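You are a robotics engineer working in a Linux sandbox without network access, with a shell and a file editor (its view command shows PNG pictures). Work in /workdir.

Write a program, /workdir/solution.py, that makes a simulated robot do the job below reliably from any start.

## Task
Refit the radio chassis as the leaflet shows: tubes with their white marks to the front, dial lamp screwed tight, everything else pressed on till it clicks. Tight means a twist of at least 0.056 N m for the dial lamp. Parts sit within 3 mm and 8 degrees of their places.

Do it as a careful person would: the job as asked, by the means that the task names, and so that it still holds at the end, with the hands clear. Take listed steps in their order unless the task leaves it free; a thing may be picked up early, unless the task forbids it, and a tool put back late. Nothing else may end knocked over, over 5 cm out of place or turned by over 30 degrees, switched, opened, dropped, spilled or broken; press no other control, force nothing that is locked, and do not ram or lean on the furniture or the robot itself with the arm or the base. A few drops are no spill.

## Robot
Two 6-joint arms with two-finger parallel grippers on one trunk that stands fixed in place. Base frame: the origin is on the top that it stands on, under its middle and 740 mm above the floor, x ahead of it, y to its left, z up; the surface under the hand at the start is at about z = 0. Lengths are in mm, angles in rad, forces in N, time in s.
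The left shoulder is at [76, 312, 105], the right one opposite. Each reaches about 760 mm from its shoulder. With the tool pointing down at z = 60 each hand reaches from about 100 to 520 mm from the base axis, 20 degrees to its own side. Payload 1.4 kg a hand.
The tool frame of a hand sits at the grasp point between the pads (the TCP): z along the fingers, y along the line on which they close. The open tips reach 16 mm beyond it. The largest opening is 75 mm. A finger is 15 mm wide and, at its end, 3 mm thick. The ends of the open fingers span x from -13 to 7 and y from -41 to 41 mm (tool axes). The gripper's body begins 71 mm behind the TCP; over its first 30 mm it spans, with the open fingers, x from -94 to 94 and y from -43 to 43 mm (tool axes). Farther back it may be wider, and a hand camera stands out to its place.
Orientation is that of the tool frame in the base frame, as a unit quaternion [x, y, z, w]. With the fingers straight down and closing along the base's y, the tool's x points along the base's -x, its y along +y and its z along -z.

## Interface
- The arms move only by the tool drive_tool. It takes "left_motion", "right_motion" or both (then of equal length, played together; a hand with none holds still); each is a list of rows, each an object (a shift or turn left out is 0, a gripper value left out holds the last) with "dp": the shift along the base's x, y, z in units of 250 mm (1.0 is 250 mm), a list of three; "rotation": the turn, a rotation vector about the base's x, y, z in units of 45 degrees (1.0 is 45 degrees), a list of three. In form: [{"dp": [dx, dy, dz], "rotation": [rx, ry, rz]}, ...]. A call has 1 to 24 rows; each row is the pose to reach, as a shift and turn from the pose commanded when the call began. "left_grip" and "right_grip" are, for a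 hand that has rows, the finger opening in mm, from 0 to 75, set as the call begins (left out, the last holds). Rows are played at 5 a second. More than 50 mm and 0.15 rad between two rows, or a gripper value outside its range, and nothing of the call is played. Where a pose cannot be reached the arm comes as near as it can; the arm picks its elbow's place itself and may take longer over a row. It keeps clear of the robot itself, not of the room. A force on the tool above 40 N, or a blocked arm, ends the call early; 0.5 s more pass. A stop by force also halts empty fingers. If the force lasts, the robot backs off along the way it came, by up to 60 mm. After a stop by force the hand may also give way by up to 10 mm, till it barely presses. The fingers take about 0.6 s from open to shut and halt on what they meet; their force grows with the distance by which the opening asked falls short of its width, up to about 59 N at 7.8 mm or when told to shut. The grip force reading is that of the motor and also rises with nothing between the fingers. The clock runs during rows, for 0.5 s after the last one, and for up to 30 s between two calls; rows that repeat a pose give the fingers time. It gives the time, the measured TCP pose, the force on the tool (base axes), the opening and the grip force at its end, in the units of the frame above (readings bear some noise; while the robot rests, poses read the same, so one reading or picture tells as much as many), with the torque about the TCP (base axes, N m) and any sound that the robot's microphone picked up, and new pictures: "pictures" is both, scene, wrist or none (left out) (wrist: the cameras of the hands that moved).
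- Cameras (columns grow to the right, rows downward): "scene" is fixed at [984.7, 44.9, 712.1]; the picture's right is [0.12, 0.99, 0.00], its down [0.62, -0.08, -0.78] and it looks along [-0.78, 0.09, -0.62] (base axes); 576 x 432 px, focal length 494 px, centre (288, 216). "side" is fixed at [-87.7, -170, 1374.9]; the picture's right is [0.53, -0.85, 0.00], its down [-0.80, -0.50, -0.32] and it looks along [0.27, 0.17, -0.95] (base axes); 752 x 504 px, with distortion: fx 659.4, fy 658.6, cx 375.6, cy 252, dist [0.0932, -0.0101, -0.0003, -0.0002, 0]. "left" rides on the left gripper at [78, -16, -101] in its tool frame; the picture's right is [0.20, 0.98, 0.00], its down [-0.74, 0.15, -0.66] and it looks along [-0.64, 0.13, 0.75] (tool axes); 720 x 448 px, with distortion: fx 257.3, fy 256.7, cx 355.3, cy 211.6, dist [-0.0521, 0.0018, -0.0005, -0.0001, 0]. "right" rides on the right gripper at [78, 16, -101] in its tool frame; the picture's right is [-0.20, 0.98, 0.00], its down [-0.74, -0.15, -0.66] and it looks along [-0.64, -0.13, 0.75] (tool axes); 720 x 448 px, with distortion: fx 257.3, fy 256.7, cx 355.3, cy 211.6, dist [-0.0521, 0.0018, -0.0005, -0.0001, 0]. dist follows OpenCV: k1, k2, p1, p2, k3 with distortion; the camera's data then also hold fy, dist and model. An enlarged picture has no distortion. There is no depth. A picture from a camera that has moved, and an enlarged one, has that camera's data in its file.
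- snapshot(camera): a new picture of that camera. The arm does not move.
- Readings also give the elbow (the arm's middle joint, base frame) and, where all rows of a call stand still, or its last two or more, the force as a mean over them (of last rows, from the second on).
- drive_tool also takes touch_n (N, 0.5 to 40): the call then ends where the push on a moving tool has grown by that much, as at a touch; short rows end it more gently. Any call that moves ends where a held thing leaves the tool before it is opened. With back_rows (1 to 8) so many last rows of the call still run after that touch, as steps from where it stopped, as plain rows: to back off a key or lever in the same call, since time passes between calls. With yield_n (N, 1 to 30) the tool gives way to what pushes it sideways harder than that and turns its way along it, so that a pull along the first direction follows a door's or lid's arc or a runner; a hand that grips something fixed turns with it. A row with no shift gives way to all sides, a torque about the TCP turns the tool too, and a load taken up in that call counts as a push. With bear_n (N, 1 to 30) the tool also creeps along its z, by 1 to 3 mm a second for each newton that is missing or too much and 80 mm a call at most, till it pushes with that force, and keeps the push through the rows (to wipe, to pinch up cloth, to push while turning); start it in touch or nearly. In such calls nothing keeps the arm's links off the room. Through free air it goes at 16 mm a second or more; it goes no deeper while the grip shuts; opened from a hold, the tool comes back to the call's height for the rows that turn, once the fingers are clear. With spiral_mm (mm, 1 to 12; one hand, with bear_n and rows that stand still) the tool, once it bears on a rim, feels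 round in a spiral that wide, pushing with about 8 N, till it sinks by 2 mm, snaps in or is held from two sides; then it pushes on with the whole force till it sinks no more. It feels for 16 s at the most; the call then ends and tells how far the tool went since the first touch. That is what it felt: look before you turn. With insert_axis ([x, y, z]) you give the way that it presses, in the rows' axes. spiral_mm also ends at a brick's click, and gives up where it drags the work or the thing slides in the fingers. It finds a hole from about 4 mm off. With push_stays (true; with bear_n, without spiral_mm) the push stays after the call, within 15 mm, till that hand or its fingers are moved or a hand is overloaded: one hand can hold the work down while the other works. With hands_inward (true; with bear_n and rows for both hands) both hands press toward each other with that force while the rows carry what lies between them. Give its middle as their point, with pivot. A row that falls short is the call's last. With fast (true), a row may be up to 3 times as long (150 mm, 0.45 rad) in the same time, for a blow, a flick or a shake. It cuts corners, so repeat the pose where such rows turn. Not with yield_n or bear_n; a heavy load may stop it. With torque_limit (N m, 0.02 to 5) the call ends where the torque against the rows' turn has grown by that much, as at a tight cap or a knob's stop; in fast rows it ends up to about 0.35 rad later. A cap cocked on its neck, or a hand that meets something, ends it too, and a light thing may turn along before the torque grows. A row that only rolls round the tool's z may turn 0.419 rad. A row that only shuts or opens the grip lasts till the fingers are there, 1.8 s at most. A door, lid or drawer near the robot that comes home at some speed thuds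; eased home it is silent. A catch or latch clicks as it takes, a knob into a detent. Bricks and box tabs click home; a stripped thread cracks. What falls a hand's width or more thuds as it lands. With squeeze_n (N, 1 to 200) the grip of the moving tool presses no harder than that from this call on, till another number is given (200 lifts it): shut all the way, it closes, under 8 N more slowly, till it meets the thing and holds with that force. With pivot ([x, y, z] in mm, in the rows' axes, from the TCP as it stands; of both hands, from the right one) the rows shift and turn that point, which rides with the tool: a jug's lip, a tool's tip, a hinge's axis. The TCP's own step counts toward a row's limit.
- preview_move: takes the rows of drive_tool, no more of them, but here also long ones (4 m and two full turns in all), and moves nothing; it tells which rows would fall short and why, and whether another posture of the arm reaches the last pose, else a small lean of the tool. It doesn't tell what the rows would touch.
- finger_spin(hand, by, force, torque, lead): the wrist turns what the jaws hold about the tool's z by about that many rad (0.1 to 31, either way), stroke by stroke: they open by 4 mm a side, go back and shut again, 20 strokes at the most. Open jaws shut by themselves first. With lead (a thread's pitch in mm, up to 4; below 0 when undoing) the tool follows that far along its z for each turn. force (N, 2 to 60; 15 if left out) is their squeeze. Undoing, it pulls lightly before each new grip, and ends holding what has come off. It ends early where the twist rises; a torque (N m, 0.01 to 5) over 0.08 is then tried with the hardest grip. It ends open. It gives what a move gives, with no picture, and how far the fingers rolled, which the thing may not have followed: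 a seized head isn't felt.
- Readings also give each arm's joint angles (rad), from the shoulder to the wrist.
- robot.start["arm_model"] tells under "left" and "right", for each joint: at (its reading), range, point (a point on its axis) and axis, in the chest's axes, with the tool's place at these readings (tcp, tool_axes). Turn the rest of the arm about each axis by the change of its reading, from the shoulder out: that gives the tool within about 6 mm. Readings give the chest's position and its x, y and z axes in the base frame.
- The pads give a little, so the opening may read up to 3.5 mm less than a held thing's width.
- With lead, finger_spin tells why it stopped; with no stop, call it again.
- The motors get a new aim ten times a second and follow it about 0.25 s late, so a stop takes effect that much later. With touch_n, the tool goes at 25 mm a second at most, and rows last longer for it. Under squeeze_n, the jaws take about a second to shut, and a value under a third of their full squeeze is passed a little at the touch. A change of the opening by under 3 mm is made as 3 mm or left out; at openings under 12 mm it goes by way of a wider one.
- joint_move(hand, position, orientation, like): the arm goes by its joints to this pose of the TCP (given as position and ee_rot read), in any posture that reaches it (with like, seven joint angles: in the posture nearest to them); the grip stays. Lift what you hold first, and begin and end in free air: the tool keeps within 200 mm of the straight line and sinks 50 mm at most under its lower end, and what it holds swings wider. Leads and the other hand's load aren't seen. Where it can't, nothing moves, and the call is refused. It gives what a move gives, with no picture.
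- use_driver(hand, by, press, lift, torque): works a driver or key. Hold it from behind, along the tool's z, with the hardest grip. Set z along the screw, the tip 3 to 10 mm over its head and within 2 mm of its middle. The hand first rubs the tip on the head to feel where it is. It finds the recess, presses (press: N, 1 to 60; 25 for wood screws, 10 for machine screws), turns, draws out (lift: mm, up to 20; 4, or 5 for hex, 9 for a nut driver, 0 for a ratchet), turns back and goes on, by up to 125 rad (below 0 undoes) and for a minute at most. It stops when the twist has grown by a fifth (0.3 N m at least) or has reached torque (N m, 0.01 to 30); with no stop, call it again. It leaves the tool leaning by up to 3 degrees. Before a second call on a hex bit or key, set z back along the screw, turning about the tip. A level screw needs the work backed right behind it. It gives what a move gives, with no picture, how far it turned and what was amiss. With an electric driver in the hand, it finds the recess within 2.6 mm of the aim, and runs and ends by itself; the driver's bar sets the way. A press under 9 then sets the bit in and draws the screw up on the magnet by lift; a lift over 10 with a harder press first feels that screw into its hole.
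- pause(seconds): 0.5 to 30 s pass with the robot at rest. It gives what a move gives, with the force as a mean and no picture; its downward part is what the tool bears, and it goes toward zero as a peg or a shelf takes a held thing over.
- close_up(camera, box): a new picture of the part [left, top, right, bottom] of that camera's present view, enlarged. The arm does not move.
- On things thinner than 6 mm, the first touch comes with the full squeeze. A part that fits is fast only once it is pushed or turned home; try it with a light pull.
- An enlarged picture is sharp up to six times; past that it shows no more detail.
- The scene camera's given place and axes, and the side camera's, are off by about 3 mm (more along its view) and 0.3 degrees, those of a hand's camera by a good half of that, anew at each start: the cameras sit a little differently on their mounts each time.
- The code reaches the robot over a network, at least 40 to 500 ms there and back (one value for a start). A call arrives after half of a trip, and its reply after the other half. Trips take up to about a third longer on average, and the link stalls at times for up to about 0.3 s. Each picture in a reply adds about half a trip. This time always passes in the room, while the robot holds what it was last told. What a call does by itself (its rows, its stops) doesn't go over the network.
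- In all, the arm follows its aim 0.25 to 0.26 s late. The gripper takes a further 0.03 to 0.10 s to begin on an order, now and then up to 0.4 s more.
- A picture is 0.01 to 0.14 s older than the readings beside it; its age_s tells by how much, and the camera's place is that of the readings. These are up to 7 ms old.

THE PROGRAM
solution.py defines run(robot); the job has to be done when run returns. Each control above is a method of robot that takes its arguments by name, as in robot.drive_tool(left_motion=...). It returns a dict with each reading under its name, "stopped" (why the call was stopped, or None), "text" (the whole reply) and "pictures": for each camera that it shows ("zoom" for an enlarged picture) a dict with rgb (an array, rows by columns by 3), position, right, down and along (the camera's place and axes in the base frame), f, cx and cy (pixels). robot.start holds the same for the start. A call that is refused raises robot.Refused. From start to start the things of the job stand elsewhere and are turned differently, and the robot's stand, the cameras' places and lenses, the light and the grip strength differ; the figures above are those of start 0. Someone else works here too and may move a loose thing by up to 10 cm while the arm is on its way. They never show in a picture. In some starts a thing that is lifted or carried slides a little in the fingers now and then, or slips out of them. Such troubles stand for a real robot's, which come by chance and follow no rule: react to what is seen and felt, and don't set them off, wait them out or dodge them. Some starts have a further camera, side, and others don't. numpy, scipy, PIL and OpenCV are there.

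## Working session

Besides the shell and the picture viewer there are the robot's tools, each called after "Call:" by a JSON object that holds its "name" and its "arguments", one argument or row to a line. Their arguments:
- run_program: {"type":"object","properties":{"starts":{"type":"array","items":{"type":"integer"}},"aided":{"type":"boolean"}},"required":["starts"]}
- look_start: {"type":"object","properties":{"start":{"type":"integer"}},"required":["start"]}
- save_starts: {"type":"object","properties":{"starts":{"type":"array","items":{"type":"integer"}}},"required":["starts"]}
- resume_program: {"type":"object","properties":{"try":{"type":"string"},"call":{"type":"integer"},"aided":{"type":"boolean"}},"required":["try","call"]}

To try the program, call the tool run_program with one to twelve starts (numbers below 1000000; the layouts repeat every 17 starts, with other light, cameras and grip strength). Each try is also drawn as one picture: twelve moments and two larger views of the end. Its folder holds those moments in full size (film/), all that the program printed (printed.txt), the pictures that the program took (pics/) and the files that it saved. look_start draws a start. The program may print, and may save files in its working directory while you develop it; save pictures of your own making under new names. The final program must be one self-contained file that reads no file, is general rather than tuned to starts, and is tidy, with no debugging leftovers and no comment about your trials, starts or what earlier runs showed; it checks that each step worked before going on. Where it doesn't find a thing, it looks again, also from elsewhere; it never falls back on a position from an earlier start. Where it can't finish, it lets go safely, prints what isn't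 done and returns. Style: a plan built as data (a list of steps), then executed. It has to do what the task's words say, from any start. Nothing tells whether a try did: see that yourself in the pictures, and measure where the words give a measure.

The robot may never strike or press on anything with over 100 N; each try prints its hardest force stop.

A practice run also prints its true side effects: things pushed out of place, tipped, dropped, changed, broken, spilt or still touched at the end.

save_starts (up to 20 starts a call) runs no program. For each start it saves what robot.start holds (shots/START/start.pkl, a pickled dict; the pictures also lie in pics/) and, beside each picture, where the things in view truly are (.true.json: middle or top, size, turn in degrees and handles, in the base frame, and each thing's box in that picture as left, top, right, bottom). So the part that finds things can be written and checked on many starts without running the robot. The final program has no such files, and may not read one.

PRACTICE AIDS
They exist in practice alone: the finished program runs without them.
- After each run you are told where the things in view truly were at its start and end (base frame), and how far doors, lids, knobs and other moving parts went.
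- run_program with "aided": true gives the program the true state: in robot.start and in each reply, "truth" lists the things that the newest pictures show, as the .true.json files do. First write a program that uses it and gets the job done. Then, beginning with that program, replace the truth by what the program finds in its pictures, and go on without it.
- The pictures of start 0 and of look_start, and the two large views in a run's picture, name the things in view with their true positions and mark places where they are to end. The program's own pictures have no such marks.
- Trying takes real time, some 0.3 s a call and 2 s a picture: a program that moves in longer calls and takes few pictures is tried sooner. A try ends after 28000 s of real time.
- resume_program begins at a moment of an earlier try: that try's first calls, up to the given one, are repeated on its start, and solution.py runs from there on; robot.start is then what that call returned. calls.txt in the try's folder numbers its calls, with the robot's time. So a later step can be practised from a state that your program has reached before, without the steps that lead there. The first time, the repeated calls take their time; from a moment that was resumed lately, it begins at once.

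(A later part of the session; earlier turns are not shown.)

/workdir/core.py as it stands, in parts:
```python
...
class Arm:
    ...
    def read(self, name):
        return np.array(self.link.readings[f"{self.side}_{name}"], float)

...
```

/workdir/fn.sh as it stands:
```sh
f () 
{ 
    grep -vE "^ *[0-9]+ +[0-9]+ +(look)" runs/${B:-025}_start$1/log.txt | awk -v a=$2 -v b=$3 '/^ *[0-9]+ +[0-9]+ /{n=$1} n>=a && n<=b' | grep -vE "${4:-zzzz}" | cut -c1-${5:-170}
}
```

```bash
cd /workdir; cat src/10_geometry.py src/20_shapes.py src/30_vision.py
```

```text
# ---------------------------------------------------------------- geometry


def norm(v):
    return np.sqrt(np.einsum("...i,...i->...", v, v))


def unit(v):
    return v / np.maximum(norm(v), 1e-9)[..., None]


def stack(*columns):
    return np.stack(np.broadcast_arrays(*columns), -1).astype(float)


def shift(x=0, y=0, z=0):
    p = stack(x, y, z)
    pose = np.zeros(p.shape[:-1] + (4, 4)) + np.eye(4)
    pose[..., :3, 3] = p
    return pose


def turn(axis, angle):
    i, j = {"x": (1, 2), "y": (2, 0), "z": (0, 1)}[axis]
    pose = np.zeros(np.shape(angle) + (4, 4)) + np.eye(4)
    pose[..., i, i] = pose[..., j, j] = np.cos(angle)
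    pose[..., j, i] = np.sin(angle)
    pose[..., i, j] = -np.sin(angle)
    return pose


def frame(origin, axes):
    pose = shift(*np.moveaxis(np.asarray(origin, float), -1, 0))
    pose[..., :3, :3] = axes
    return pose


def origin(pose):
    return pose[..., :3, 3]


def inverse(pose):
    back = np.swapaxes(pose[..., :3, :3], -1, -2)
    return frame(-(back @ pose[..., :3, 3:])[..., 0], back)


def rotate(pose, vectors):
    return vectors @ np.swapaxes(pose[..., :3, :3], -1, -2)


def apply(pose, points):
    return rotate(pose, points) + (origin(pose)[..., None, :] if pose.ndim > 2 else origin(pose))


def motion(step, about):
    """The pose change given by a shift and a rotation vector about a point."""
    step = np.asarray(step, float)
    axes = Rotation.from_rotvec(step[..., 3:].reshape(-1, 3)).as_matrix()
    axes = axes.reshape(step.shape[:-1] + (3, 3))
    return frame(step[..., :3] + about - axes @ about, axes)


def difference(a, b):
    """The shift and the rotation vector that carry pose a to pose b."""
    change = b[..., :3, :3] @ np.swapaxes(a[..., :3, :3], -1, -2)
    turned = Rotation.from_matrix(change.reshape(-1, 3, 3)).as_rotvec()
    return np.concatenate([origin(b) - origin(a), turned.reshape(change.shape[:-1])], -1)


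def blend(a, b, share):
    return motion(np.multiply.outer(share, difference(a, b)), origin(a)) @ a


def grid(*axes):
    return [values.ravel() for values in np.meshgrid(*axes, indexing="ij")]


def spread(low, high, step):
    """Evenly spaced values, the middles of equal pieces about one step long."""
    count = max(1, int(round(abs(high - low) / step)))
    return low + (np.arange(count) + 0.5) * (high - low) / count


def wrap(angle):
    return (angle + np.pi) % (2 * np.pi) - np.pi


def heading(pose):
    return np.arctan2(pose[..., 1, 0], pose[..., 0, 0])


def lean(pose):
    return np.arccos(np.clip(pose[..., 2, 2], -1, 1))
# ---------------------------------------------------------------- shapes of things

FAR = 60.0  # distances are exact up to here
UP, DOWN, OUT = 90 * DEG, -90 * DEG, 0.0  # the ways that a face next to a ring may look
BEHIND = (180 * DEG, 180 * DEG)  # for a rounded ring, which shows only as the far side of the outline


class Shape:
    """The solid volume of a rigid thing and the edges that a camera sees of it."""

    def __init__(self):
        self.solids = []
        self.creases = np.zeros((0, 4, 3))  # point, tangent and the normals of both faces
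        self.walls = np.zeros((0, 5))  # axis x, axis y, radius, height, slope
        self.low, self.high = np.full(3, np.inf), np.full(3, -np.inf)

    def _solid(self, low, high, distance):
        self.solids.append((np.array(low), np.array(high), distance))
        self.low, self.high = np.minimum(self.low, low), np.maximum(self.high, high)
        self.corners = stack(*grid(*zip(self.low, self.high)))

    def _crease(self, *vectors):
        self.creases = np.vstack([self.creases, np.stack(np.broadcast_arrays(*vectors), 1)])

    def line(self, a, b, faces=((0, 0, 1), (0, 0, 1)), step=5):
        a, b = np.array(a, float), np.array(b, float)
        length = norm(b - a)
        if length > 8:
            along = unit(b - a)
            self._crease(a + np.outer(spread(2, length - 2, step), along), along, *faces)
        return self

    def rectangle(self, low, high, z, foot=False, step=5):
        corners = [(low[0], low[1], z), (high[0], low[1], z), (high[0], high[1], z), (low[0], high[1], z)]
        for i, side in enumerate([(0, -1, 0), (1, 0, 0), (0, 1, 0), (-1, 0, 0)]):
            self.line(corners[i], corners[(i + 1) % 4], (side, side if foot else (0, 0, 1)), step)
        return self

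    def block(self, low, high, top=True, foot=False, step=5, slope=0):
        """A box whose front may slope back."""
        middle, half = np.add(low, high) / 2, np.subtract(high, low) / 2

        def distance(points):
            beyond = np.abs(points - middle) - half
            if slope:
                front = (points[:, 2] * slope + low[0] - points[:, 0]) / np.hypot(1, slope)
                beyond[:, 0] = np.maximum(beyond[:, 0], front)
            return norm(np.maximum(beyond, 0)) + np.minimum(beyond.max(-1), 0)

        self._solid(low, high, distance)
        if top:
            self.rectangle(low, high, high[2], False, step)
        if foot:
            self.rectangle(low, high, low[2], True, step)
        return self

    def lathe(self, profile, rings=(), walls=(), at=(0, 0), step=3):
        """A body of revolution from (radius, height) corners, with its rings and its outline."""
        radii, heights = np.array(profile, float).T
        widest, bottom, top, cell = radii.max(), heights[0], heights[-1], 0.25
        r, z = np.arange(0, widest + FAR, cell), np.arange(bottom - FAR, top + FAR, cell)
        inside = r[:, None] <= np.interp(z, heights, radii, -1, -1)
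        table = np.float32(ndimage.distance_transform_edt(~inside) - ndimage.distance_transform_edt(inside)) * cell

        def distance(points):
            i = np.hypot(points[:, 0] - at[0], points[:, 1] - at[1]) / cell + 0.5
            j = (points[:, 2] - z[0]) / cell + 0.5
            return table[i.astype(int).clip(0, len(r) - 1), j.astype(int).clip(0, len(z) - 1)]

        self._solid((at[0] - widest, at[1] - widest, bottom), (at[0] + widest, at[1] + widest, top), distance)
        for radius, height, *faces in rings:
            a = spread(0, 2 * np.pi, min(step / radius, 0.6))
            c, s = np.cos(a), np.sin(a)
            self._crease(stack(at[0] + radius * c, at[1] + radius * s, height), stack(-s, c, 0),
                         *[stack(c * np.cos(face), s * np.cos(face), np.sin(face)) for face in faces])
        for (r0, z0), (r1, z1) in zip(profile, profile[1:]):
            if z1 > z0 and any(low <= z0 and z1 <= high for low, high in walls):
                t = spread(0, 1, step / np.hypot(r1 - r0, z1 - z0))
                wall = stack(*at, r0 + t * (r1 - r0), z0 + t * (z1 - z0), (r1 - r0) / (z1 - z0))
                self.walls = np.vstack([self.walls, wall])
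        self.profile, self.belly = (radii, heights), np.average(z, weights=inside.sum(0) ** 3.0)
        return self

    def skin(self, step):
        """Points on the side of a body of revolution."""
        radii, heights = self.profile
        z, a = grid(np.linspace(0, heights[-1], 2 + int(heights[-1] / step)), spread(0, 2 * np.pi, step / radii.max()))
        r = np.interp(z, heights, radii)
        return stack(r * np.cos(a), r * np.sin(a), z)

    def distance(self, points, reach):
        result = np.full(len(points), float(reach))
        lowest, highest = points.min(0), points.max(0)
        for low, high, distance in self.solids:
            if (lowest < high + reach).all() and (highest > low - reach).all():
                near = within(points, low - reach, high + reach)
                result[near] = np.minimum(result[near], distance(points[near]))
        return result

    def edges(self, eye, thin=1):
        """Edge points, their tangents and whether they face the eye (or each of many eyes)."""
        eye = eye[..., None, :]
        point, tangent, face_a, face_b = np.moveaxis(self.creases[::thin], 1, 0)
        sight = unit(eye - point)
        facing = [np.maximum((sight * face_a).sum(-1), (sight * face_b).sum(-1)) > 0.05]
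        points, tangents = [point + 0 * sight], [tangent + 0 * sight]
        x, y, radius, z, slope = self.walls[::thin].T
        dx, dy = eye[..., 0] - x, eye[..., 1] - y
        grazing = (radius + slope * (eye[..., 2] - z)) / np.maximum(np.hypot(dx, dy), 1e-6)
        for sign in (1, -1):
            a = np.arctan2(dy, dx) + sign * np.arccos(grazing.clip(-1, 1))
            points.append(stack(x + radius * np.cos(a), y + radius * np.sin(a), z))
            tangents.append(stack(slope * np.cos(a), slope * np.sin(a), 1))
            facing.append(np.abs(grazing) < 0.97)
        return np.concatenate(points, -2), np.concatenate(tangents, -2), np.concatenate(facing, -1)


class Body:
    """A shape at a pose."""

    def __init__(self, shape, pose):
        self.shape, self.pose = shape, pose


def within(points, low, high):
    """The indices of the points inside a box."""
    index = np.flatnonzero(points[:, 2] < high[2])
    for axis in (1, 0, 2):
        column = points[index, axis]
        index = index[(column > low[axis]) & (column < high[axis])]
    return index


def distance_to(bodies, points, reach=FAR):
    """How far the points are from the table and the nearest body, up to reach; negative inside."""
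    flat = points.reshape(-1, 3)
    result = np.minimum(flat[:, 2], reach)
    for body in bodies:
        corners = apply(body.pose, body.shape.corners)
        near = within(flat, corners.min(0) - reach, corners.max(0) + reach)
        if len(near):
            result[near] = np.minimum(result[near], body.shape.distance(apply(inverse(body.pose), flat[near]), reach))
    return result.reshape(points.shape[:-1])
# ---------------------------------------------------------------- pictures

Fit = namedtuple("Fit", "move information quality count")
SIGHT_STEPS = np.geomspace(1.2, 260, 36)[:, None]


def camera_pose(picture):
    u, _, v = np.linalg.svd(stack(picture["right"], picture["down"], picture["along"]))
    return frame(picture["position"], u @ v)


def sample(image, uv):
    return cv2.remap(image, uv[..., 0].astype(np.float32), uv[..., 1].astype(np.float32), cv2.INTER_LINEAR)


class View:
    """A picture, the pose of its camera, and the part of it that the robot hides."""

    def __init__(self, picture, pose):
        self.pose, self.rgb = pose, picture["rgb"]
        self.focal = np.array([picture["f"], picture.get("fy", picture["f"])], float)
        self.centre = np.array([picture["cx"], picture["cy"]]) - 0.5
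        self.lens = np.array(picture.get("dist", np.zeros(5)), float)
        self.blind = np.zeros(self.rgb.shape[:2], np.uint8)
        self.cast = np.zeros(3)  # what the camera adds to every tone
        self.posture = None  # the arm that took it, its joint angles and their strain

    def moved(self, pose):
        view = copy(self)
        view.pose = pose
        return view

    @lru_cache(3)
    def gradient(self):
        tone = cv2.GaussianBlur(np.sqrt(self.rgb.astype(np.float32) / 255 + 0.03), (0, 0), 0.8)
        return [cv2.Sobel(tone, cv2.CV_32F, *way) / 8 for way in ((1, 0), (0, 1))]

    def tones(self, points):
        """The redness, yellowness and lightness of the picture at these points."""
        uv = self.project(points.reshape(-1, 3))
        rgb = [ndimage.map_coordinates(self.rgb[..., i], uv.T[::-1], float, 1) for i in range(3)]
        red, green, blue = np.log(np.array(rgb) + 8)
        return stack(red - green, 2 * green - red - blue, (red + green + blue) / 3).reshape(points.shape) - self.cast

    def pixels(self, local):
        x, y = np.moveaxis((local[..., :2] / np.maximum(local[..., 2:], 1e-3)).clip(-2.1, 2.1), -1, 0)
        k1, k2, p1, p2, k3 = self.lens
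        r = x * x + y * y
        scale = 1 + r * (k1 + r * (k2 + r * k3))
        return np.stack([x * scale + 2 * p1 * x * y + p2 * (r + 2 * x * x),
                         y * scale + 2 * p2 * x * y + p1 * (r + 2 * y * y)], -1) * self.focal + self.centre

    def project(self, points):
        return self.pixels(apply(inverse(self.pose), points))

    def shows(self, points, uv=None):
        """Which points fall on the picture, clear of the robot."""
        uv = self.project(points) if uv is None else uv
        size = np.array(self.blind.shape[::-1])
        i = uv.astype(int).clip(0, size - 1)
        ahead = (points - origin(self.pose)) @ self.pose[:3, 2] > 15
        return ahead & ((uv > 3) & (uv < size - 4)).all(-1) & (self.blind[i[..., 1], i[..., 0]] == 0)

    def sees(self, points, bodies):
        """Which points are shown and hidden by none of the bodies."""
        seen = self.shows(points)
        sight = origin(self.pose) - points[seen]
        steps = np.minimum(SIGHT_STEPS, norm(sight)[:, None, None])
        seen[seen] = distance_to(bodies, points[seen, None] + unit(sight)[:, None] * steps, 1).min(1) > -0.45
        return seen

    def hide(self, hulls, margin=5):
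        """Leave the convex hulls of these point sets out of every measurement."""
        mask = np.zeros_like(self.blind)
        for points in hulls:
            local = apply(inverse(self.pose), points)
            local = local[local[:, 2] > 2]
            if len(local) > 2:
                hull = cv2.convexHull((local[:, :2] / local[:, 2:]).astype(np.float32))[:, 0]
                outline = np.linspace(hull, np.roll(hull, -1, 0), 12, axis=1).reshape(-1, 2)
                cv2.fillPoly(mask, [self.pixels(stack(*outline.T, 1)).astype(np.int32)], 1)
        self.blind = self.blind | cv2.dilate(mask, np.ones((2 * margin + 1,) * 2, np.uint8))
        return self

    def normals(self, points, tangents):
        uv = self.project(points)
        along = unit(self.project(points + 0.2 * tangents) - uv)
        return uv, along[..., ::-1] * (-1, 1)

    @lru_cache(4)
    def edge_maps(self, blur):
        """For eight directions, how much more edge there is at each pixel than around it."""
        (gx, gy), maps = self.gradient(), []
        for a in np.arange(8) * np.pi / 8:
            c, s = np.float32(np.cos(a)), np.float32(np.sin(a))
            edge = np.maximum(norm(gx * c + gy * s) - norm(gy * c - gx * s), 0) ** 2
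            edge = cv2.dilate(edge / (edge + 0.03 ** 2), np.ones((3, 3)))
            maps.append(cv2.GaussianBlur(edge, (0, 0), blur) - cv2.GaussianBlur(edge, (0, 0), 6 + 2 * blur))
        return np.array(maps, np.float16)

    def edge_peaks(self, uv, normal, reach):
        """Places and strengths of the edges met along each normal."""
        along = np.arange(-reach, reach + 0.25, 0.5)
        gx, gy = (sample(g, uv[:, None] + normal[:, None] * along[:, None]) for g in self.gradient())
        c, s = normal[:, 0, None, None], normal[:, 1, None, None]
        edge = np.maximum(norm(gx * c + gy * s) - norm(gy * c - gx * s), 0)
        before, here, after = edge[:, :-2], edge[:, 1:-1], edge[:, 2:]
        peak = (here >= before) & (here > after)
        place = along[1:-1] + peak * 0.25 * (before - after) / np.minimum(before + after - 2 * here, -1e-9)
        return place, peak * here ** 2 / (here ** 2 + 0.025 ** 2)


def edge_scores(view, shape, poses, blur=1.2, thin=1):
    """For each pose, the sum of the edge evidence on the shape's outline and the number of points shown."""
    maps, totals, counts = view.edge_maps(blur), [], []
    size = np.array(view.blind.shape[::-1])
    for batch in np.array_split(poses, 1 + len(poses) * (len(shape.creases) + len(shape.walls)) // (thin * 100000)):
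        points, tangents, facing = shape.edges(origin(inverse(batch) @ view.pose), thin)
        points = apply(batch, points)
        uv, normal = view.normals(points, rotate(batch, tangents))
        shown = facing & view.shows(points, uv)
        i = np.rint(uv).astype(int).clip(0, size - 1)
        way = np.rint(np.arctan2(normal[..., 1], normal[..., 0]) * 8 / np.pi).astype(int) % 8
        totals.append((maps[way, i[..., 1], i[..., 0]] * shown).sum(-1, dtype=float))
        counts.append(shown.sum(-1))
    return np.concatenate(totals), np.concatenate(counts)


def register(views, bodies, others, about, prior, widths=(4, 2.5, 1.5, 1, 0.8)):
    """The small joint motion of the bodies that lays their edges on those of the views.

    The prior is the information matrix of that motion about the given point.
    """
    def edges(view, move):
        found = []
        for body in bodies:
            pose = move @ body.pose
            points, tangents, facing = body.shape.edges(origin(inverse(pose) @ view.pose))
            found.append((apply(pose, points), rotate(pose, tangents), facing))
        return [np.concatenate(column) for column in zip(*found)]

    move, total, visible = np.eye(4), np.zeros(6), []
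    for view in views:
        points, _, facing = edges(view, move)
        facing[facing] = view.sees(points[facing], [*bodies, *others])
        visible.append(facing)
    for width in widths:
        rows = []
        for view, seen in zip(views, visible):
            points, tangents, facing = edges(view, move)
            keep = seen & facing & view.shows(points)
            if keep.any():
                points = points[keep]
                uv, normal = view.normals(points, tangents[keep])
                slope = stack(*[((view.project(points + 0.01 * e) - uv) * normal).sum(1) * 100 for e in np.eye(3)])
                rows.append((np.c_[slope, np.cross(points - about, slope)],
                             *view.edge_peaks(uv, normal, 3 * width + 1)))
        if not rows:
            return Fit(np.eye(4), np.zeros((6, 6)), 0.0, 0)
        jacobian, place, strength = (np.vstack(column) for column in zip(*rows))
        step = np.zeros(6)
        for _ in range(6):
            belief = strength * np.exp(-0.5 * ((place - (jacobian @ step)[:, None]) / width) ** 2)
            support = belief.sum(1)
            aim = (belief * place).sum(1) / (support + 1e-9)
            weight = support / (support + 0.15)
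            weighted = jacobian.T * weight / (2 * width) ** 2
            information = weighted @ jacobian
            step = np.linalg.solve(information + prior, weighted @ aim - prior @ total)
        move, total = motion(step, about) @ move, total + step
    return Fit(move, information, weight.mean(), len(weight))


def certainty(*deviations, axes=None):
    """The information matrix for these standard deviations, along the axes of a pose if one is given."""
    information = np.diag(1 / np.square(np.array(deviations, float)))
    if axes is None:
        return information
    turned = np.kron(np.eye(2), axes[:3, :3])
    return turned @ information @ turned.T
```

```bash
cd /workdir; cat src/40_arm.py src/63_locate.py src/65_plan.py
```

```text
# ---------------------------------------------------------------- arm geometry

SIDES = {"left": 1, "right": -1}
FEET = {side: shift(60, 300 * sign, 105) for side, sign in SIDES.items()}
HAND_DOWN = np.diag([-1.0, 1, -1, 1])
FLANGE_TO_TCP = shift(44, 0, 166.25)
JOINT_LOW = np.array([-2.58, -1.536, -1.536, -3.107, -1.536, -2.059])
JOINT_HIGH = np.array([2.58, 2.059, 1.483, -0.035, 1.536, 2.059])
STRETCHED = -46 * DEG  # beyond this elbow angle the arm follows badly
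INWARD = 94 * DEG  # beyond this swing the wrist meets the mast
STIFFNESS = np.array([80, 80, 80, 10, 10, 10.0])  # N m / rad
LINK_MASSES = np.array([1.2, 0.9, 0.45, 0.4, 0.6])  # kg, from the upper arm to the hand
FOREARM = np.array([(120, 0, 40), (185, 0, 50)])  # middles of balls that cover the forearm, and the wrist's motors
WRIST = np.array([(0, 0, 0), (0, 0, -37), (0, 0, -74), (35, 0, -72), (68, 0, -70)])
JOINT_AXES = [(2, 1), (1, 1), (1, 1), (1, 1), (0, -1), (2, -1)]  # column of each link frame, and sign


def link_frames(q):
    """The frames of the six links and of the tool, from the foot of the arm at shoulder height."""
    q = np.moveaxis(q, -1, 0)
    steps = [turn("z", q[0]), shift(x=20) @ turn("y", q[1]), shift(z=264) @ turn("y", q[2]),
             shift(245, 0, 60) @ turn("y", q[3]), shift(z=-74) @ turn("x", -q[4]), turn("z", -q[5]),
             HAND_DOWN @ FLANGE_TO_TCP]
    for i in range(1, 7):
        steps[i] = steps[i - 1] @ steps[i]
    return steps


def joint_axes(frames):
    return np.stack([sign * f[..., :3, column] for f, (column, sign) in zip(frames, JOINT_AXES)], -2)


def jacobian(q, point):
    """How a point that rides with the tool moves with each joint; the point is in the tool's frame."""
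    frames = link_frames(q)
    at = origin(frames[6] @ shift(*np.moveaxis(point, -1, 0)))
    return np.cross(joint_axes(frames), at[..., None, :] - np.stack([origin(f) for f in frames[:6]], -2))


def solve_joints(tool):
    """The elbow-up joint angles for a tool pose; the elbow is straight where the arm is too short."""
    wrist = tool @ inverse(FLANGE_TO_TCP) @ HAND_DOWN
    x, y, z = np.moveaxis(origin(wrist), -1, 0)
    swing = np.arctan2(y, x)
    wrist = turn("z", -swing) @ wrist
    tilt, pitch = np.arcsin(wrist[..., 1, 2].clip(-1, 1)), np.arctan2(wrist[..., 0, 2], wrist[..., 2, 2])
    roll = -heading(turn("x", tilt) @ turn("y", -pitch) @ wrist)
    out, up, forearm = np.hypot(x, y) - 20 + 74 * np.sin(pitch), z + 74 * np.cos(pitch), np.hypot(245, 60)
    cosine = (out ** 2 + up ** 2 - 264 ** 2 - forearm ** 2) / (2 * 264 * forearm)
    bend = np.arccos(cosine.clip(-1, 1))
    shoulder = np.arctan2(out, up) - np.arctan2(forearm * np.sin(bend), 264 + forearm * np.cos(bend))
    elbow = bend - np.arctan2(245, 60)
    return stack(swing, shoulder, elbow, pitch - shoulder - elbow, tilt, roll)


def joint_room(q):
    return np.minimum(q - JOINT_LOW, JOINT_HIGH - q).min(-1)


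def gravity_torques(q):
    frames = link_frames(q)
    joints, axes = np.stack([origin(f) for f in frames[:6]], -2), joint_axes(frames)
    middles = np.stack([joints[..., 1:3, :].mean(-2), joints[..., 2:4, :].mean(-2), joints[..., 3:5, :].mean(-2),
                        joints[..., 4, :], joints[..., 4, :] + 70 * frames[6][..., :3, 2]], -2)
    borne = np.triu(np.ones((6, 5)), -1) * LINK_MASSES * 9.81e-3
    moment = borne @ middles - borne.sum(1)[:, None] * joints
    return moment[..., 0] * axes[..., 1] - moment[..., 1] * axes[..., 0]


class ArmModel:
    """Where the tool and its camera truly are for given motor readings, learnt from pictures.

    The terms: joint offsets, bending under load, backlash, the arm's foot, the camera's mount.
    """

    USUAL = np.r_[np.zeros(6), 0.0005, 0.0007, 0.0007, 0.005, 0.009, 0.006,
                  0.0025, 0.0015, 0.0015, 0.001, 0.001, 0.0013, np.zeros(12)]
    SPREAD = np.r_[np.full(6, 0.03), 0.0003, 0.0005, 0.0007, 0.002, 0.004, 0.004, np.full(6, 0.001),
                   10, 10, 6, np.full(3, 0.02), np.full(3, 1.7), np.full(3, 0.003)]

    def __init__(self, side, mount):
        self.side, self.foot, self.mount = side, FEET[side], mount
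        self.forget()

    def forget(self):
        self.terms, self.covariance, self.fixes = self.USUAL.copy(), np.diag(self.SPREAD ** 2), []

    def base(self, terms):
        return self.foot @ motion(terms[..., 18:24], np.zeros(3))

    @staticmethod
    def joint_errors(q, strain, terms):
        load = gravity_torques(q) + strain
        return terms[..., :6] + terms[..., 6:12] * load + terms[..., 12:18] * np.tanh(load / 0.1)

    def tool(self, q, strain=0, terms=None):
        terms = self.terms if terms is None else terms
        return self.base(terms) @ link_frames(q + self.joint_errors(q, strain, terms))[6]

    def camera_mount(self, terms=None):
        return self.mount @ motion((self.terms if terms is None else terms)[..., 24:], np.zeros(3))

    def joints(self, tool, strain=0):
        """The readings at which the tool truly has this pose, and their room to the joint limits."""
        true = solve_joints(inverse(self.base(self.terms)) @ tool)
        q = true - self.joint_errors(true, strain, self.terms)
        swing = q[..., 0] * SIDES[self.side]
        return q, np.min([joint_room(q), joint_room(true), q[..., 2] - STRETCHED, INWARD + swing], 0)

    def linearised(self, q, strain):
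        """The camera poses at these readings and how they change with each term."""
        terms = (self.terms + np.vstack([0 * self.SPREAD, 0.01 * np.diag(self.SPREAD)]))[:, None]
        cameras = self.tool(q, strain, terms) @ self.camera_mount(terms)
        return cameras[0], np.moveaxis(difference(cameras[0], cameras[1:]), 0, -1) * 100 / self.SPREAD

    def noise(self, camera):
        """The covariance of what the model cannot explain of a camera pose."""
        lever = np.eye(6)
        lever[:3, 3:] = np.cross(np.eye(3), origin(camera) - origin(camera @ inverse(self.mount))).T
        return lever @ np.diag([0.5 ** 2] * 3 + [0.002 ** 2] * 3) @ lever.T

    def uncertainty(self, q, strain):
        cameras, slopes = self.linearised(q[None], strain[None])
        return slopes[0] @ self.covariance @ slopes[0].T + self.noise(cameras[0])

    def learn(self, q, strain, camera, information):
        weight = np.linalg.inv(np.linalg.inv(information + certainty(*[50] * 3, *[0.3] * 3)) + self.noise(camera))
        self.fixes.append((q, strain, camera, weight))
        q, strain, seen, weight = (np.array(column) for column in zip(*self.fixes))
        for round_ in range(3):
            cameras, slopes = self.linearised(q, strain)
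            miss = difference(cameras, seen)
            trust = 1 / (1 + np.einsum("ni,nij,nj->n", miss, weight, miss) / 25)
            trust[-1] = trust[-1] if round_ else 1.0
            weighted = np.swapaxes(slopes, 1, 2) @ (weight * trust[:, None, None])
            self.covariance = np.linalg.inv((weighted @ slopes).sum(0) + certainty(*self.SPREAD))
            self.terms = self.terms + self.covariance @ (
                (weighted @ miss[..., None]).sum(0)[:, 0] + (self.USUAL - self.terms) / self.SPREAD ** 2)


# ---------------------------------------------------------------- hand geometry (tool frame)

# Cuts through a finger: z, least x, inner and outer y beyond the half opening.
FINGER = np.array([(16, -5, 0, 3), (-7, -25, 0, 7.5), (-27, -43, 1, 14), (-47, -70, 2, 26), (-63, -97, 2, 28)])
FINGER_EDGE = 7.0


def box_points(low, high, step):
    points = stack(*grid(*[np.linspace(a, b, 2 + int((b - a) / step)) for a, b in zip(low, high)]))
    return points[(np.isclose(points, low) | np.isclose(points, high)).any(-1)]


@lru_cache(16)
def finger_points(opening):
    points = []
    for z in (16, 12, 7, 1, -7, -17, -27, -37, -47, -55, -63):
        back, inner, outer = (np.interp(-z, -FINGER[:, 0], column) for column in FINGER.T[1:])
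        x, y, sign = grid(np.linspace(back, FINGER_EDGE, 2 + int((FINGER_EDGE - back) / (9 - z / 4))),
                          (inner, outer), (-1, 1))
        points.append(stack(x, sign * (opening / 2 + y), z))
    return np.vstack(points)


def palm_points(side):
    y = -16 * SIDES[side]
    return np.vstack([box_points((-97, -43, -87), (5, 43, -64), 16),
                      box_points((-73, -28, -190), (-17, 28, -95), 30),
                      box_points((-17, y - 8, -126), (66, y + 8, -108), 20),
                      box_points((64, y - 19, -125), (102, y + 19, -87), 20)])


@lru_cache(None)
def guarded_points(side):
    """The hand as the robot keeps it clear of its own body: wide open, and solid between the fingers."""
    fingers = [(x, share * (37.5 + outer), z) for z, back, _, outer in FINGER
               for x in (back, FINGER_EDGE) for share in (-1, -0.5, 0, 0.5, 1)]
    return np.vstack([fingers, palm_points(side)])


def self_clearance(side, q):
    """The safe share of the way that is left before the robot stops the hand short of its body or upper arm."""
    frames, points = link_frames(q), guarded_points(side)
    hand = apply(FEET[side] @ frames[6], points)
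    body = robot_shape(SIDES[side]).distance(hand.reshape(-1, 3), 40).reshape(hand.shape[:-1])
    x, y, z = np.moveaxis(apply(inverse(frames[1]) @ frames[6], points), -1, 0)
    return 0.6 * np.minimum(body - 10, norm(stack(x, y, np.minimum(z, 0))) - 27).min(-1)


def hand_hulls(opening):
    """Convex pieces that cover what the hand's own camera sees of the hand."""
    fingers = [np.array([(x, sign * (opening / 2 + y), z + 1) for z, back, inner, outer in FINGER
                         for x in (back, FINGER_EDGE + 1) for y in (inner, outer)]) for sign in (1, -1)]
    half = max(45, opening / 2 + 28)
    return fingers + [stack(*grid((-97, 7), (-half, half), (-62, -88))),
                      stack(*grid((-75, -12), (-32, 32), (-80, -170)))]
# ---------------------------------------------------------------- finding the board, the chassis and the leaflet


def flattened(pose):
    return shift(*origin(pose)[:2]) @ turn("z", heading(pose))


def locate(views, shapes, guess, ranges, step):
    """The pose on the table, within these ranges of x, y and turn, at which the shapes' edges show best."""
    for blur, thin in ((3, 5), (1.5, 2)):
        x, y, yaw = grid(*[spread(-half, half, s) for half, s in zip(ranges, (step, step, step / 260))])
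        poses = guess @ shift(x, y) @ turn("z", yaw)
        guess = poses[sum(edge_scores(view, shape, poses, blur, thin)[0] for view in views for shape in shapes).argmax()]
        ranges, step = (1.5 * step, 1.5 * step, 1.5 * step / 260), step / 3
    return guess


def settle(views, body, others, slack=5):
    """Fit a thing that stands on the table to the pictures."""
    fit = register(views, [body], others, origin(body.pose), certainty(slack, slack, 1, 0.002, 0.002, slack / 200))
    body.pose = flattened(fit.move @ body.pose)
    return fit


def locate_radio(view, world):
    """Find the board and the chassis in a fixed camera's picture; tell how well they fit."""
    board, chassis = world.board, world.chassis
    board.pose = locate([view], [board.shape, chassis.shape], shift(350, 0), (170, 350, 0.3), 10)
    settle([view], board, [])
    chassis.pose = locate([view], [chassis.shape], board.pose, (100, 110, 0.25), 7)
    fit = register([view], [chassis], [], origin(view.pose), certainty(5, 5, 5, 0.006, 0.006, 0.006))
    view.pose = inverse(fit.move) @ view.pose
    return min(settle([view], chassis, []).quality, settle([view], board, [chassis]).quality)
# ---------------------------------------------------------------- choosing grasps and paths

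PITCHES = np.arange(-140, 141, 10) * DEG  # between the tool and the part's axis; above 0 the camera sees its side
SPINS = np.arange(24) * 15 * DEG
FINGER_GAP = 5  # room between an open finger and the part
CARRY_COST, RESCUE_COST = 4.0, 12.0

Carry = namedtuple("Carry", "arm hold grasp seat goal final cost")
NO_CARRY = Carry(*[None] * 6, np.inf)

# poses: a place, by the part's turn about its own axis; ahead: the cost of the carries that follow from there.
# costs: that and the cost of each grasp there; fair: a total cost at which no later station is worth trying.
Station = namedtuple("Station", "poses final costs ahead fair")


def grasp_at(height, depth, pitch, spin):
    return turn("z", spin) @ shift(z=height) @ turn("y", -pitch) @ HAND_DOWN @ shift(z=-depth)


@lru_cache(None)
def grasps(kind):
    """The tool's poses in a part's frame, by hold, pitch and spin."""
    height, depth, _ = np.array(KINDS[kind].holds).T[:, :, None, None]
    return grasp_at(height, depth, PITCHES[:, None], SPINS)


def lift_of(part, pose):
    """How far above this pose the part, or the open hand around it, starts and ends a journey."""
    if lean(pose) > 45 * DEG:
        return 42
    on_chassis = origin(pose)[2] > PLATE - 3
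    return max(part.shape.high[2] - part.spec.holds[0][0] + 25, on_chassis * (part.spec.gates[0] + 20 - origin(pose)[2]))


def hand_costs(arm, world, part, poses, holding, opening, push=0):
    """How awkward it is to hold the part at these poses with these grasps; infinite where it cannot be done."""
    tools = poses @ holding
    lift = lift_of(part, poses.reshape(-1, 4, 4)[0])
    (q, _), room = arm.solve(np.array([tools, backed_off(tools, lift)]))
    pressing = q + deflection(q, origin(inverse(holding)), (0, 0, -push))
    room = np.minimum(room.min(0), joint_room(pressing) + 0.04)
    usable = (room > (0.01 if arm.load else 0.04)) & (tools[:, 2, 2] < -0.3)
    usable &= lag(q, pressing) < 1.15 * MOST_LAG
    costs = np.where(usable, 0.5 * (1 + tools[:, 2, 2]) + (np.maximum(0.25 - room, 0) / 0.2) ** 2, np.inf)
    costs += (np.maximum(lag(q, pressing) - 85, 0) / 20) ** 2 + world.mistrust(arm, tools)
    if usable.any():
        gap = arm.clearance(q[usable], world.bodies(part), opening, enough=8)
        tightness = 2 * (1 - gap / 8) ** 2 + 1.5 * np.maximum(2 - gap, 0)
        costs[usable] += np.where(gap > (-2.5 if arm.load else 0), tightness, np.inf)
    return costs


def grasp_costs(arms, world, part, pose, seating=False):
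    """The cost of each grasp at this pose: by the part's turn about its own axis, arm, hold, pitch and spin."""
    table = grasps(part.kind)
    costs = np.full((len(arms), *table.shape[:3]), np.inf, np.float32)
    for arm, arm_costs in zip(arms, costs):
        for hold, (_, _, width) in enumerate(part.spec.holds):
            down = (pose @ table[hold])[..., 2, 2] < -0.3
            arm_costs[hold][down] = 0.2 * hold + hand_costs(
                arm, world, part, pose, table[hold][down], width + 2 * FINGER_GAP, seating * part.spec.push)
    costs += seating * ((PITCHES[:, None] - 15 * DEG) / (25 * DEG)) ** 2
    return np.stack([np.roll(costs, -k, -1) for k in range(len(SPINS))])


def stations(arms, world, part, seat, due):
    """Where the part may be brought: its seat if it is due, then places to take it anew, ever more carries away."""
    table = grasp_costs(arms, world, part, seat, True)[:1 if part.keyed else None]
    if np.isinf(table).all():
        raise Setback(f"no hand has room at the place of the {part.spec.name}")
    if due:
        yield Station(seat @ turn("z", SPINS[:len(table)]), origin(seat)[2] > RACK, table, 0, CARRY_COST + 2)
    onward = table.min(0)
    for carries, rests in enumerate([world.upright_rests, world.lying_rests, world.upright_rests], 1):
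        before, rests = onward, rests(part)
        detours = [(norm(origin(rest) - part.middle) + norm(origin(rest) - origin(seat))) / 1000 for rest in rests]
        for tried, i in enumerate(np.argsort(detours), 1):
            table = grasp_costs(arms, world, part, rests[i])
            ahead = (table + before).min((1, 2, 3, 4)) + CARRY_COST + detours[i]
            table += ahead.reshape(-1, 1, 1, 1, 1)
            onward = np.minimum(onward, table.min(0))
            fair = CARRY_COST * carries + (1 + 0.1 * tried if tried < len(rests) else CARRY_COST + 2)
            yield Station(rests[i] @ turn("z", SPINS), False, table, ahead, fair)


def plan_carry(arms, world, part, seat, due):
    """The next carry on the part's way to its seat."""
    picking, best = grasp_costs(arms, world, part, part.pose)[0], NO_CARRY
    for station in stations(arms, world, part, seat, due) if np.isfinite(picking).any() else []:
        costs = picking + station.costs
        spin, arm, *grasp = np.unravel_index(costs.argmin(), costs.shape)
        if costs.min() < best.cost:
            best = Carry(arms[arm], part.spec.holds[grasp[0]], grasps(part.kind)[tuple(grasp)], seat,
                         station.poses[spin], station.final, costs.min())
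        if best.cost < station.fair:
            break
    return best


def rescue_costs(arm, world, part, span, twist, samples):
    """The grasps for rows of height, depth, pitch, spin and offset between the fingers, and what each costs."""
    height, depth, pitch, spin, offset = samples.T
    centred = grasp_at(height, depth, pitch, spin) @ turn("z", twist)
    tools, table, costs = part.pose @ centred, centred @ shift(y=offset), np.full(len(samples), np.inf)
    fair = np.flatnonzero((tools[:, 2, 2] < -0.5) & (np.abs(tools[:, 2, 1]) < 0.6))[:4000]
    if len(fair):
        fingers = apply(centred[fair], finger_points(span)).reshape(-1, 3)
        closing = part.shape.distance(fingers, 1).reshape(len(fair), -1).min(1) > -0.8
        costs[fair] = np.where(closing, hand_costs(arm, world, part, part.pose, table[fair], span + 2 * FINGER_GAP), np.inf)
    return table, costs + (np.maximum(depth - 6, 0) / 4) ** 2 + (offset / 5) ** 2 + (height / part.shape.high[2] - 0.6) ** 2


def plan_rescue(arms, world, part, seat):
    """Any grasp that gets a part out of a tight place: with the fingertips, by wedging it aside, or end to end."""
    length, random, best = part.shape.high[2], np.random.default_rng(len(world.failed_tools)), NO_CARRY
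    ways = [(width, 0, (low, 2, PITCHES[0], -4, -8), (high, 14, PITCHES[-1], 4, 8))
            for width, low, high in part.spec.barrels]
    ways += [(length, twist * DEG, (length / 2, 2, 60 * DEG, -4, -2), (length / 2, 13, 100 * DEG, 4, 2))
             for twist in (90, -90) if length < 45]
    for arm, (span, twist, low, high) in product(arms, ways):
        samples = random.uniform(low, high, (30000, 5))
        for scatter in np.outer((0.08, 0.03, 0), np.subtract(high, low)):
            table, costs = rescue_costs(arm, world, part, span, twist, samples)
            i = costs.argmin()
            if RESCUE_COST + costs[i] < best.cost:
                best = Carry(arm, (*samples[i, :2], span), table[i], seat, None, False, RESCUE_COST + costs[i])
            samples = random.normal(samples[i], scatter * (1, 2, 0.5, 0.5, 2), (800, 5)).clip(low, high)
    return best


def replan_carry(arms, world, carry):
    """The carry, with another goal if it has none or the part has slid so that its goal is out of reach."""
    def costs(goals, final):
        return hand_costs(arm, world, part, goals, arm.grasp, carry.hold[2] + 2 * FINGER_GAP, final * part.spec.push)

    arm, part, best = carry.arm, carry.arm.load, NO_CARRY
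    if carry.goal is not None and np.isfinite(costs(carry.goal[None], carry.final)).all():
        return carry
    for station in stations(arms, world, part, carry.seat, carry.final):
        total = costs(station.poses, station.final) + np.minimum(station.ahead, 2 * RESCUE_COST)
        if total.min() < best.cost:
            best = carry._replace(goal=station.poses[total.argmin()], final=station.final, cost=total.min())
        if best.cost < station.fair:
            break
    if best is NO_CARRY:
        raise Setback(f"there is no place in reach for the {part.spec.name}")
    return best


def plan_twist(arms, world, part):
    """The arm and the first grasp of the longest stroke about the part's axis, and the angle of that stroke."""
    hold, options = part.spec.holds[-1], []
    for arm in arms:
        for holding in grasps(part.kind)[-1, np.abs(PITCHES - 5 * DEG) < 20 * DEG]:
            ends = hand_costs(arm, world, part, part.pose, holding, hold[2] + 2 * FINGER_GAP)
            q, room = arm.solve(part.pose @ holding)
            free = (room > 0.07) & (arm.clearance(q, world.bodies(part), hold[2] + 20) > 3)
            for first, steps in zip(*grid(np.flatnonzero(np.isfinite(ends)), np.arange(2, 13))):
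                way = (first - np.arange(steps + 1)) % len(SPINS)
                if free[way].all() and np.abs(np.diff(q[way, 5])).max() < 1:
                    cost = ends[way[[0, -1]]].mean() + 24 / steps + 40 * (1 + holding[0, 2, 2])
                    options.append((Carry(arm, hold, holding[first], part.pose, part.pose, True, cost), SPINS[steps]))
    if not options:
        raise Setback(f"no hand has room to turn the {part.spec.name}")
    return min(options, key=lambda option: option[0].cost)


def plan_path(arm, bodies, goal, opening):
    """Straight legs in joint space from where the arm is to the goal, as clear of everything as can be."""
    start, grasp = arm.q, arm.grasp if arm.load else None

    def ways_out(q):
        up, back = grid((30, 70, 120, 180), (0, 70))
        moves = shift(-back * np.cos(q[0]), -back * np.sin(q[0]), up)
        lifted = arm.solve(moves @ arm.trim @ arm.model.tool(q))[0].clip(JOINT_LOW + 0.09, JOINT_HIGH - 0.09)
        lifted[:, 2] = np.maximum(lifted[:, 2], STRETCHED - 0.1)
        return [q, *lifted, np.r_[q[0], arm.rest[1:5], q[5]]]

    def dense(a, b):
        return np.linspace(a, b, 2 + int(np.abs(b - a) @ (500, 450, 400, 300, 230, 110) / 14))

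    ends = np.array([start, goal])
    end_points, end_gaps = origin(arm.model.tool(ends)), arm.clearance(ends, bodies, opening, grasp)

    @lru_cache(None)
    def shortfall(i, j):
        path = dense(stops[i], stops[j])
        away = norm(origin(arm.model.tool(path))[:, None] - end_points)
        wanted = np.minimum((end_gaps - 2 + 0.25 * away).min(1), 16)
        return max(0, (wanted - arm.clearance(path, bodies, opening, grasp)).max())

    stops = ways_out(start) + ways_out(goal)
    count = len(stops) // 2
    routes = [[(a, b) for a, b in ((0, i), (i, count + j), (count + j, count)) if a != b]
              for i in range(count) for j in range(count)]
    routes.sort(key=lambda route: sum(len(dense(stops[a], stops[b])) + 3 for a, b in route))
    route = next((route for route in routes if not any(shortfall(*leg) for leg in route)), None)
    route = route or min(routes, key=lambda route: max(shortfall(*leg) for leg in route))
    if max(shortfall(*leg) for leg in route) > 12:
        raise Setback("there is no free path")
    return [dense(stops[a], stops[b]) for a, b in route]


def plan_viewpoint(arm, world, unseen, target, distance, way, earlier):
    """The cost and the joint angles of a look at the target about this way, unlike the earlier views."""
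    bearing, tilt, roll, scale = grid(spread(0, 2 * np.pi, 0.5), np.arange(0, 61, 12) * DEG,
                                      spread(0, 2 * np.pi, 0.4), (0.8, 1, 1.25))
    tools = turn("z", bearing) @ turn("y", -tilt) @ turn("z", roll - bearing) @ HAND_DOWN
    cameras = tools @ arm.model.camera_mount()
    sight = rotate(cameras, unit(np.array([[0, -0.35, 1]])))[:, 0]
    tools[:, :3, 3] = target - distance * scale[:, None] * sight - origin(cameras)
    q, room = arm.model.joints(tools)
    cost = 3 * (1 - sight @ unit(np.array(way))) + np.abs(scale - 1) + 0.15 * np.abs(q - arm.q).max(1)
    cost, bodies = cost + world.mistrust(arm, tools), world.bodies()
    for view in earlier:
        cost += 1.5 * np.exp(-(norm(unit(target - origin(view.pose)) - sight) / 0.35) ** 2)
    best = np.argsort(np.where(room > 0.1, cost, np.inf))[:min(300, (room > 0.1).sum())]
    if len(best):
        rays = target - sight[best, None] * np.linspace(0.2 * distance, 0.8 * distance, 16)[:, None]
        free = arm.clearance(q[best], [*bodies, *unseen], 75) > 15
        free &= distance_to([*bodies, arm.robot], rays, 4).min(1) > 3
        if free.any():
            return cost[best[free][0]], q[best[free][0]]
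    return np.inf, None
```

```bash
cd /workdir; awk 'length>120{print FILENAME":"FNR": "length": "$0}' src/*.py; python3 -m pyflakes core.py 2>&1 | head; python3 - <<'E'
import ast,re,collections
s=open('/workdir/core.py').read(); t=ast.parse(s)
names=collections.Counter(re.findall(r'[A-Za-z_]\w*',s))
for n in ast.walk(t):
    if isinstance(n,(ast.FunctionDef,ast.ClassDef)) and names[n.name]<2: print('unused',n.name)
    if isinstance(n,ast.Name) and isinstance(n.ctx,ast.Store) and names[n.id]<2: print('unused',n.id)
    if isinstance(n,ast.Attribute) and isinstance(n.ctx,ast.Store) and names[n.attr]<2: print('unused attr',n.attr)
    if isinstance(n,ast.FunctionDef):
        body=' '.join(ast.unparse(b) for b in n.body)
        for a in n.args.args:
            if a.arg!='self' and not re.search(r'\b%s\b'%a.arg,body): print('unused arg',n.name,a.arg)
E
```

```text
src/62_search.py:119: 122:         found = [self.judge(kind, hole) for hole in holes if distance_to(self.world.parts, origin(hole) + (0, 0, 25)) > 5]
src/63_locate.py:13: 121:         guess = poses[sum(edge_scores(view, shape, poses, blur, thin)[0] for view in views for shape in shapes).argmax()]
src/65_plan.py:32: 121:     return max(part.shape.high[2] - part.spec.holds[0][0] + 25, on_chassis * (part.spec.gates[0] + 20 - origin(pose)[2]))
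src/65_plan.py:109: 124:         costs[fair] = np.where(closing, hand_costs(arm, world, part, part.pose, table[fair], span + 2 * FINGER_GAP), np.inf)
src/65_plan.py:110: 124:     return table, costs + (np.maximum(depth - 6, 0) / 4) ** 2 + (offset / 5) ** 2 + (height / part.shape.high[2] - 0.6) ** 2
python3.13: No module named pyflakes
unused run
unused arg in_racks count
unused arg on_chassis count
```

```bash
cd /workdir; export B=026; . ./fn.sh; grep -n -E "Setback in|DOUBT" runs/026_start{121,123,126,129,133}/log.txt | cut -c1-150; for s in 133; do grep -B12 -A10 "Setback in" runs/026_start$s/log.txt | grep -v "look " | cut -c1-160; done; grep -B8 -A10 "DOUBT" runs/026_start129/log.txt | cut -c1-160
```

```text
runs/026_start121/log.txt:664:Setback in 'press on knob 3 of 3': the knob is not where it was.
runs/026_start123/log.txt:67:Setback in 'take parts that could roll away off the board's edge': the coil cover is not where it was.
runs/026_start123/log.txt:332:Setback in 'press on coil cover 1 of 2': the coil cover is not where it was.
runs/026_start123/log.txt:660:Setback in 'press on knob 3 of 3': there is no free path.
runs/026_start126/log.txt:325:Setback in 'press on coil cover 1 of 2': the coil cover is not where it was.
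runs/026_start129/log.txt:123: 135  275 DOUBT real 565 cpu 60
runs/026_start133/log.txt:65:Setback in 'put the dial lamp into its holder': the dial lamp is not where it was.
  59  156   again True [0.79, 0.0, 0.0, 0.57, 0.0, 0.82] lamp@[265. 457.  33.] lean 0 turned 0 T[-1.  0.  0.] z33 tilt 0 yaw 0.0
  59  156   plan lamp@[265. 457.  33.] lean 0 insp left  h25 pitch   10 -> SEAT [340. 263.  55.] lean 0 cost 0.5  q [ 40.  -0.  31. -38.  -8. -48.] | [ -9.   3.
  59  156 TAKE real 336 cpu 41
  62  160       fit lamp q0.51 n38 [-0.2  0.2  0. ] [-0. -0. -0.] T[-1.  0.  0.] z33 tilt 0 yaw 0.0
  64  163       fit lamp q0.58 n43 [-0.2 -0.   0. ] [ 0. -0. -0.] T[-0.  0.  0.] z33 tilt 0 yaw 0.0
  65  165     grip 0 -> 15.5 200
  66  165       fit lamp q0.30 n13 [0. 0. 0.] [0. 0. 0.] T[1. 0. 0.] z33 tilt 2 yaw 0.0
Setback in 'put the dial lamp into its holder': the dial lamp is not where it was.
  66  165 RECOVER real 352 cpu 42
  68  168     grip 30 -> 29.5 
  69  170   plan lamp@[265. 457.  33.] lean 0  left  h25 pitch   10 -> SEAT [340. 263.  55.] lean 0 cost 0.5  q [ 37.  -0.  31. -41.   1.   9.] | [ -6.   3.  18
  73  179   again True [0.83, 0.0, 0.0, 0.0, 0.6, 0.87] lamp@[266. 457.  33.] lean 0 turned 0 T[-1.  0.  0.] z33 tilt 0 yaw 0.0
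  73  179   plan lamp@[266. 457.  33.] lean 0 insp left  h25 pitch   10 -> SEAT [340. 263.  55.] lean 0 cost 0.5  q [ 39.  -0.  31. -40.  -4. -20.] | [ -9.   3.
  73  179 TAKE real 374 cpu 43
  76  184       fit lamp q0.62 n38 [-0.5  0.1 -0. ] [-0. -0.  0.] T[-0.  0.  0.] z33 tilt 0 yaw 0.0
 122  260       fit lamp q0.49 n47 [0.  0.4 0.1] [ 0. -0.  0.] T[ 1. -0. -1.] z92 tilt 1 yaw 255.0
 128  266     hover 67.25 [-1.5  0.7 17.6] [0.1 0.3 0.1] miss 2.4 T[ 0. -1. -1.] z92 tilt 1 yaw 255.0
 130  270     press 2 [-0.2  1.8  5.1] [0.2 0.4 0.4] F [-1.8 -1.1  7.4] w 15.1 T[ 0. -2. -1.] z80 tilt 0 yaw 255.0
 132  272   look l q0.67 n503 ch q0.66 n411 [-0.2 -0.5  0. ] [-0.1  0.1 -0.1]
 132  272       fit lamp q0.49 n40 [0.1 0.2 0.1] [ 0. -0.  0.] T[ 0. -0. -1.] z80 tilt 0 yaw 255.0
 133  273     grip 37 -> 37.2 
 135  275   look l q0.69 n577 ch q0.68 n457 [0.6 1.2 0.2] [0.1 0.1 0.2]
 135  275       fit lamp q0.32 n43 [0. 0. 0.] [0. 0. 0.] T[0. 0. 4.] z80 tilt 0 yaw 255.0
 135  275 DOUBT real 565 cpu 60
 137  278   look l q0.75 n757 ch q0.74 n610 [-0.5 -0.5 -0.7] [ 0.1 -0.1 -0.2]
 139  284   look l q0.79 n917 ch q0.78 n633 [ 0.4 -0.9  0.6] [-0.  -0.2  0.2]
 139  284   again True [0.94, 0.63, 0.72, 0.75, 0.0] lamp@[346. 234.  80.] lean 1 turned 1 T[-0.  0. -0.] z80 tilt 0 yaw 255.0
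 143  296   look l q0.73 n454 ch q0.73 n292 [-0.3 -0.2  0.5] [-0.   0.2 -0.2]
 143  296       fit lamp q0.67 n37 [-0.  -0.1 -0. ] [0. 0. 0.] T[-0.  0. -0.] z80 tilt 0 yaw 255.0
 145  298   look l q0.75 n379 ch q0.73 n274 [ 0.7 -0.2 -0.6] [-0.  -0.1 -0. ]
 145  298       fit lamp q0.80 n38 [0.  0.4 0. ] [ 0.  0. -0.] T[-0. -0. -0.] z80 tilt 0 yaw 255.0
 152  313     grip 37 -> 36.9 
 155  320   look l q0.75 n377 ch q0.74 n275 [0.1 0.6 0.3] [-0.   0.   0.1]
 155  320       fit lamp q0.77 n38 [-0.   0.1  0. ] [-0.  0. -0.] T[-0. -0. -0.] z80 tilt 0 yaw 255.0
```

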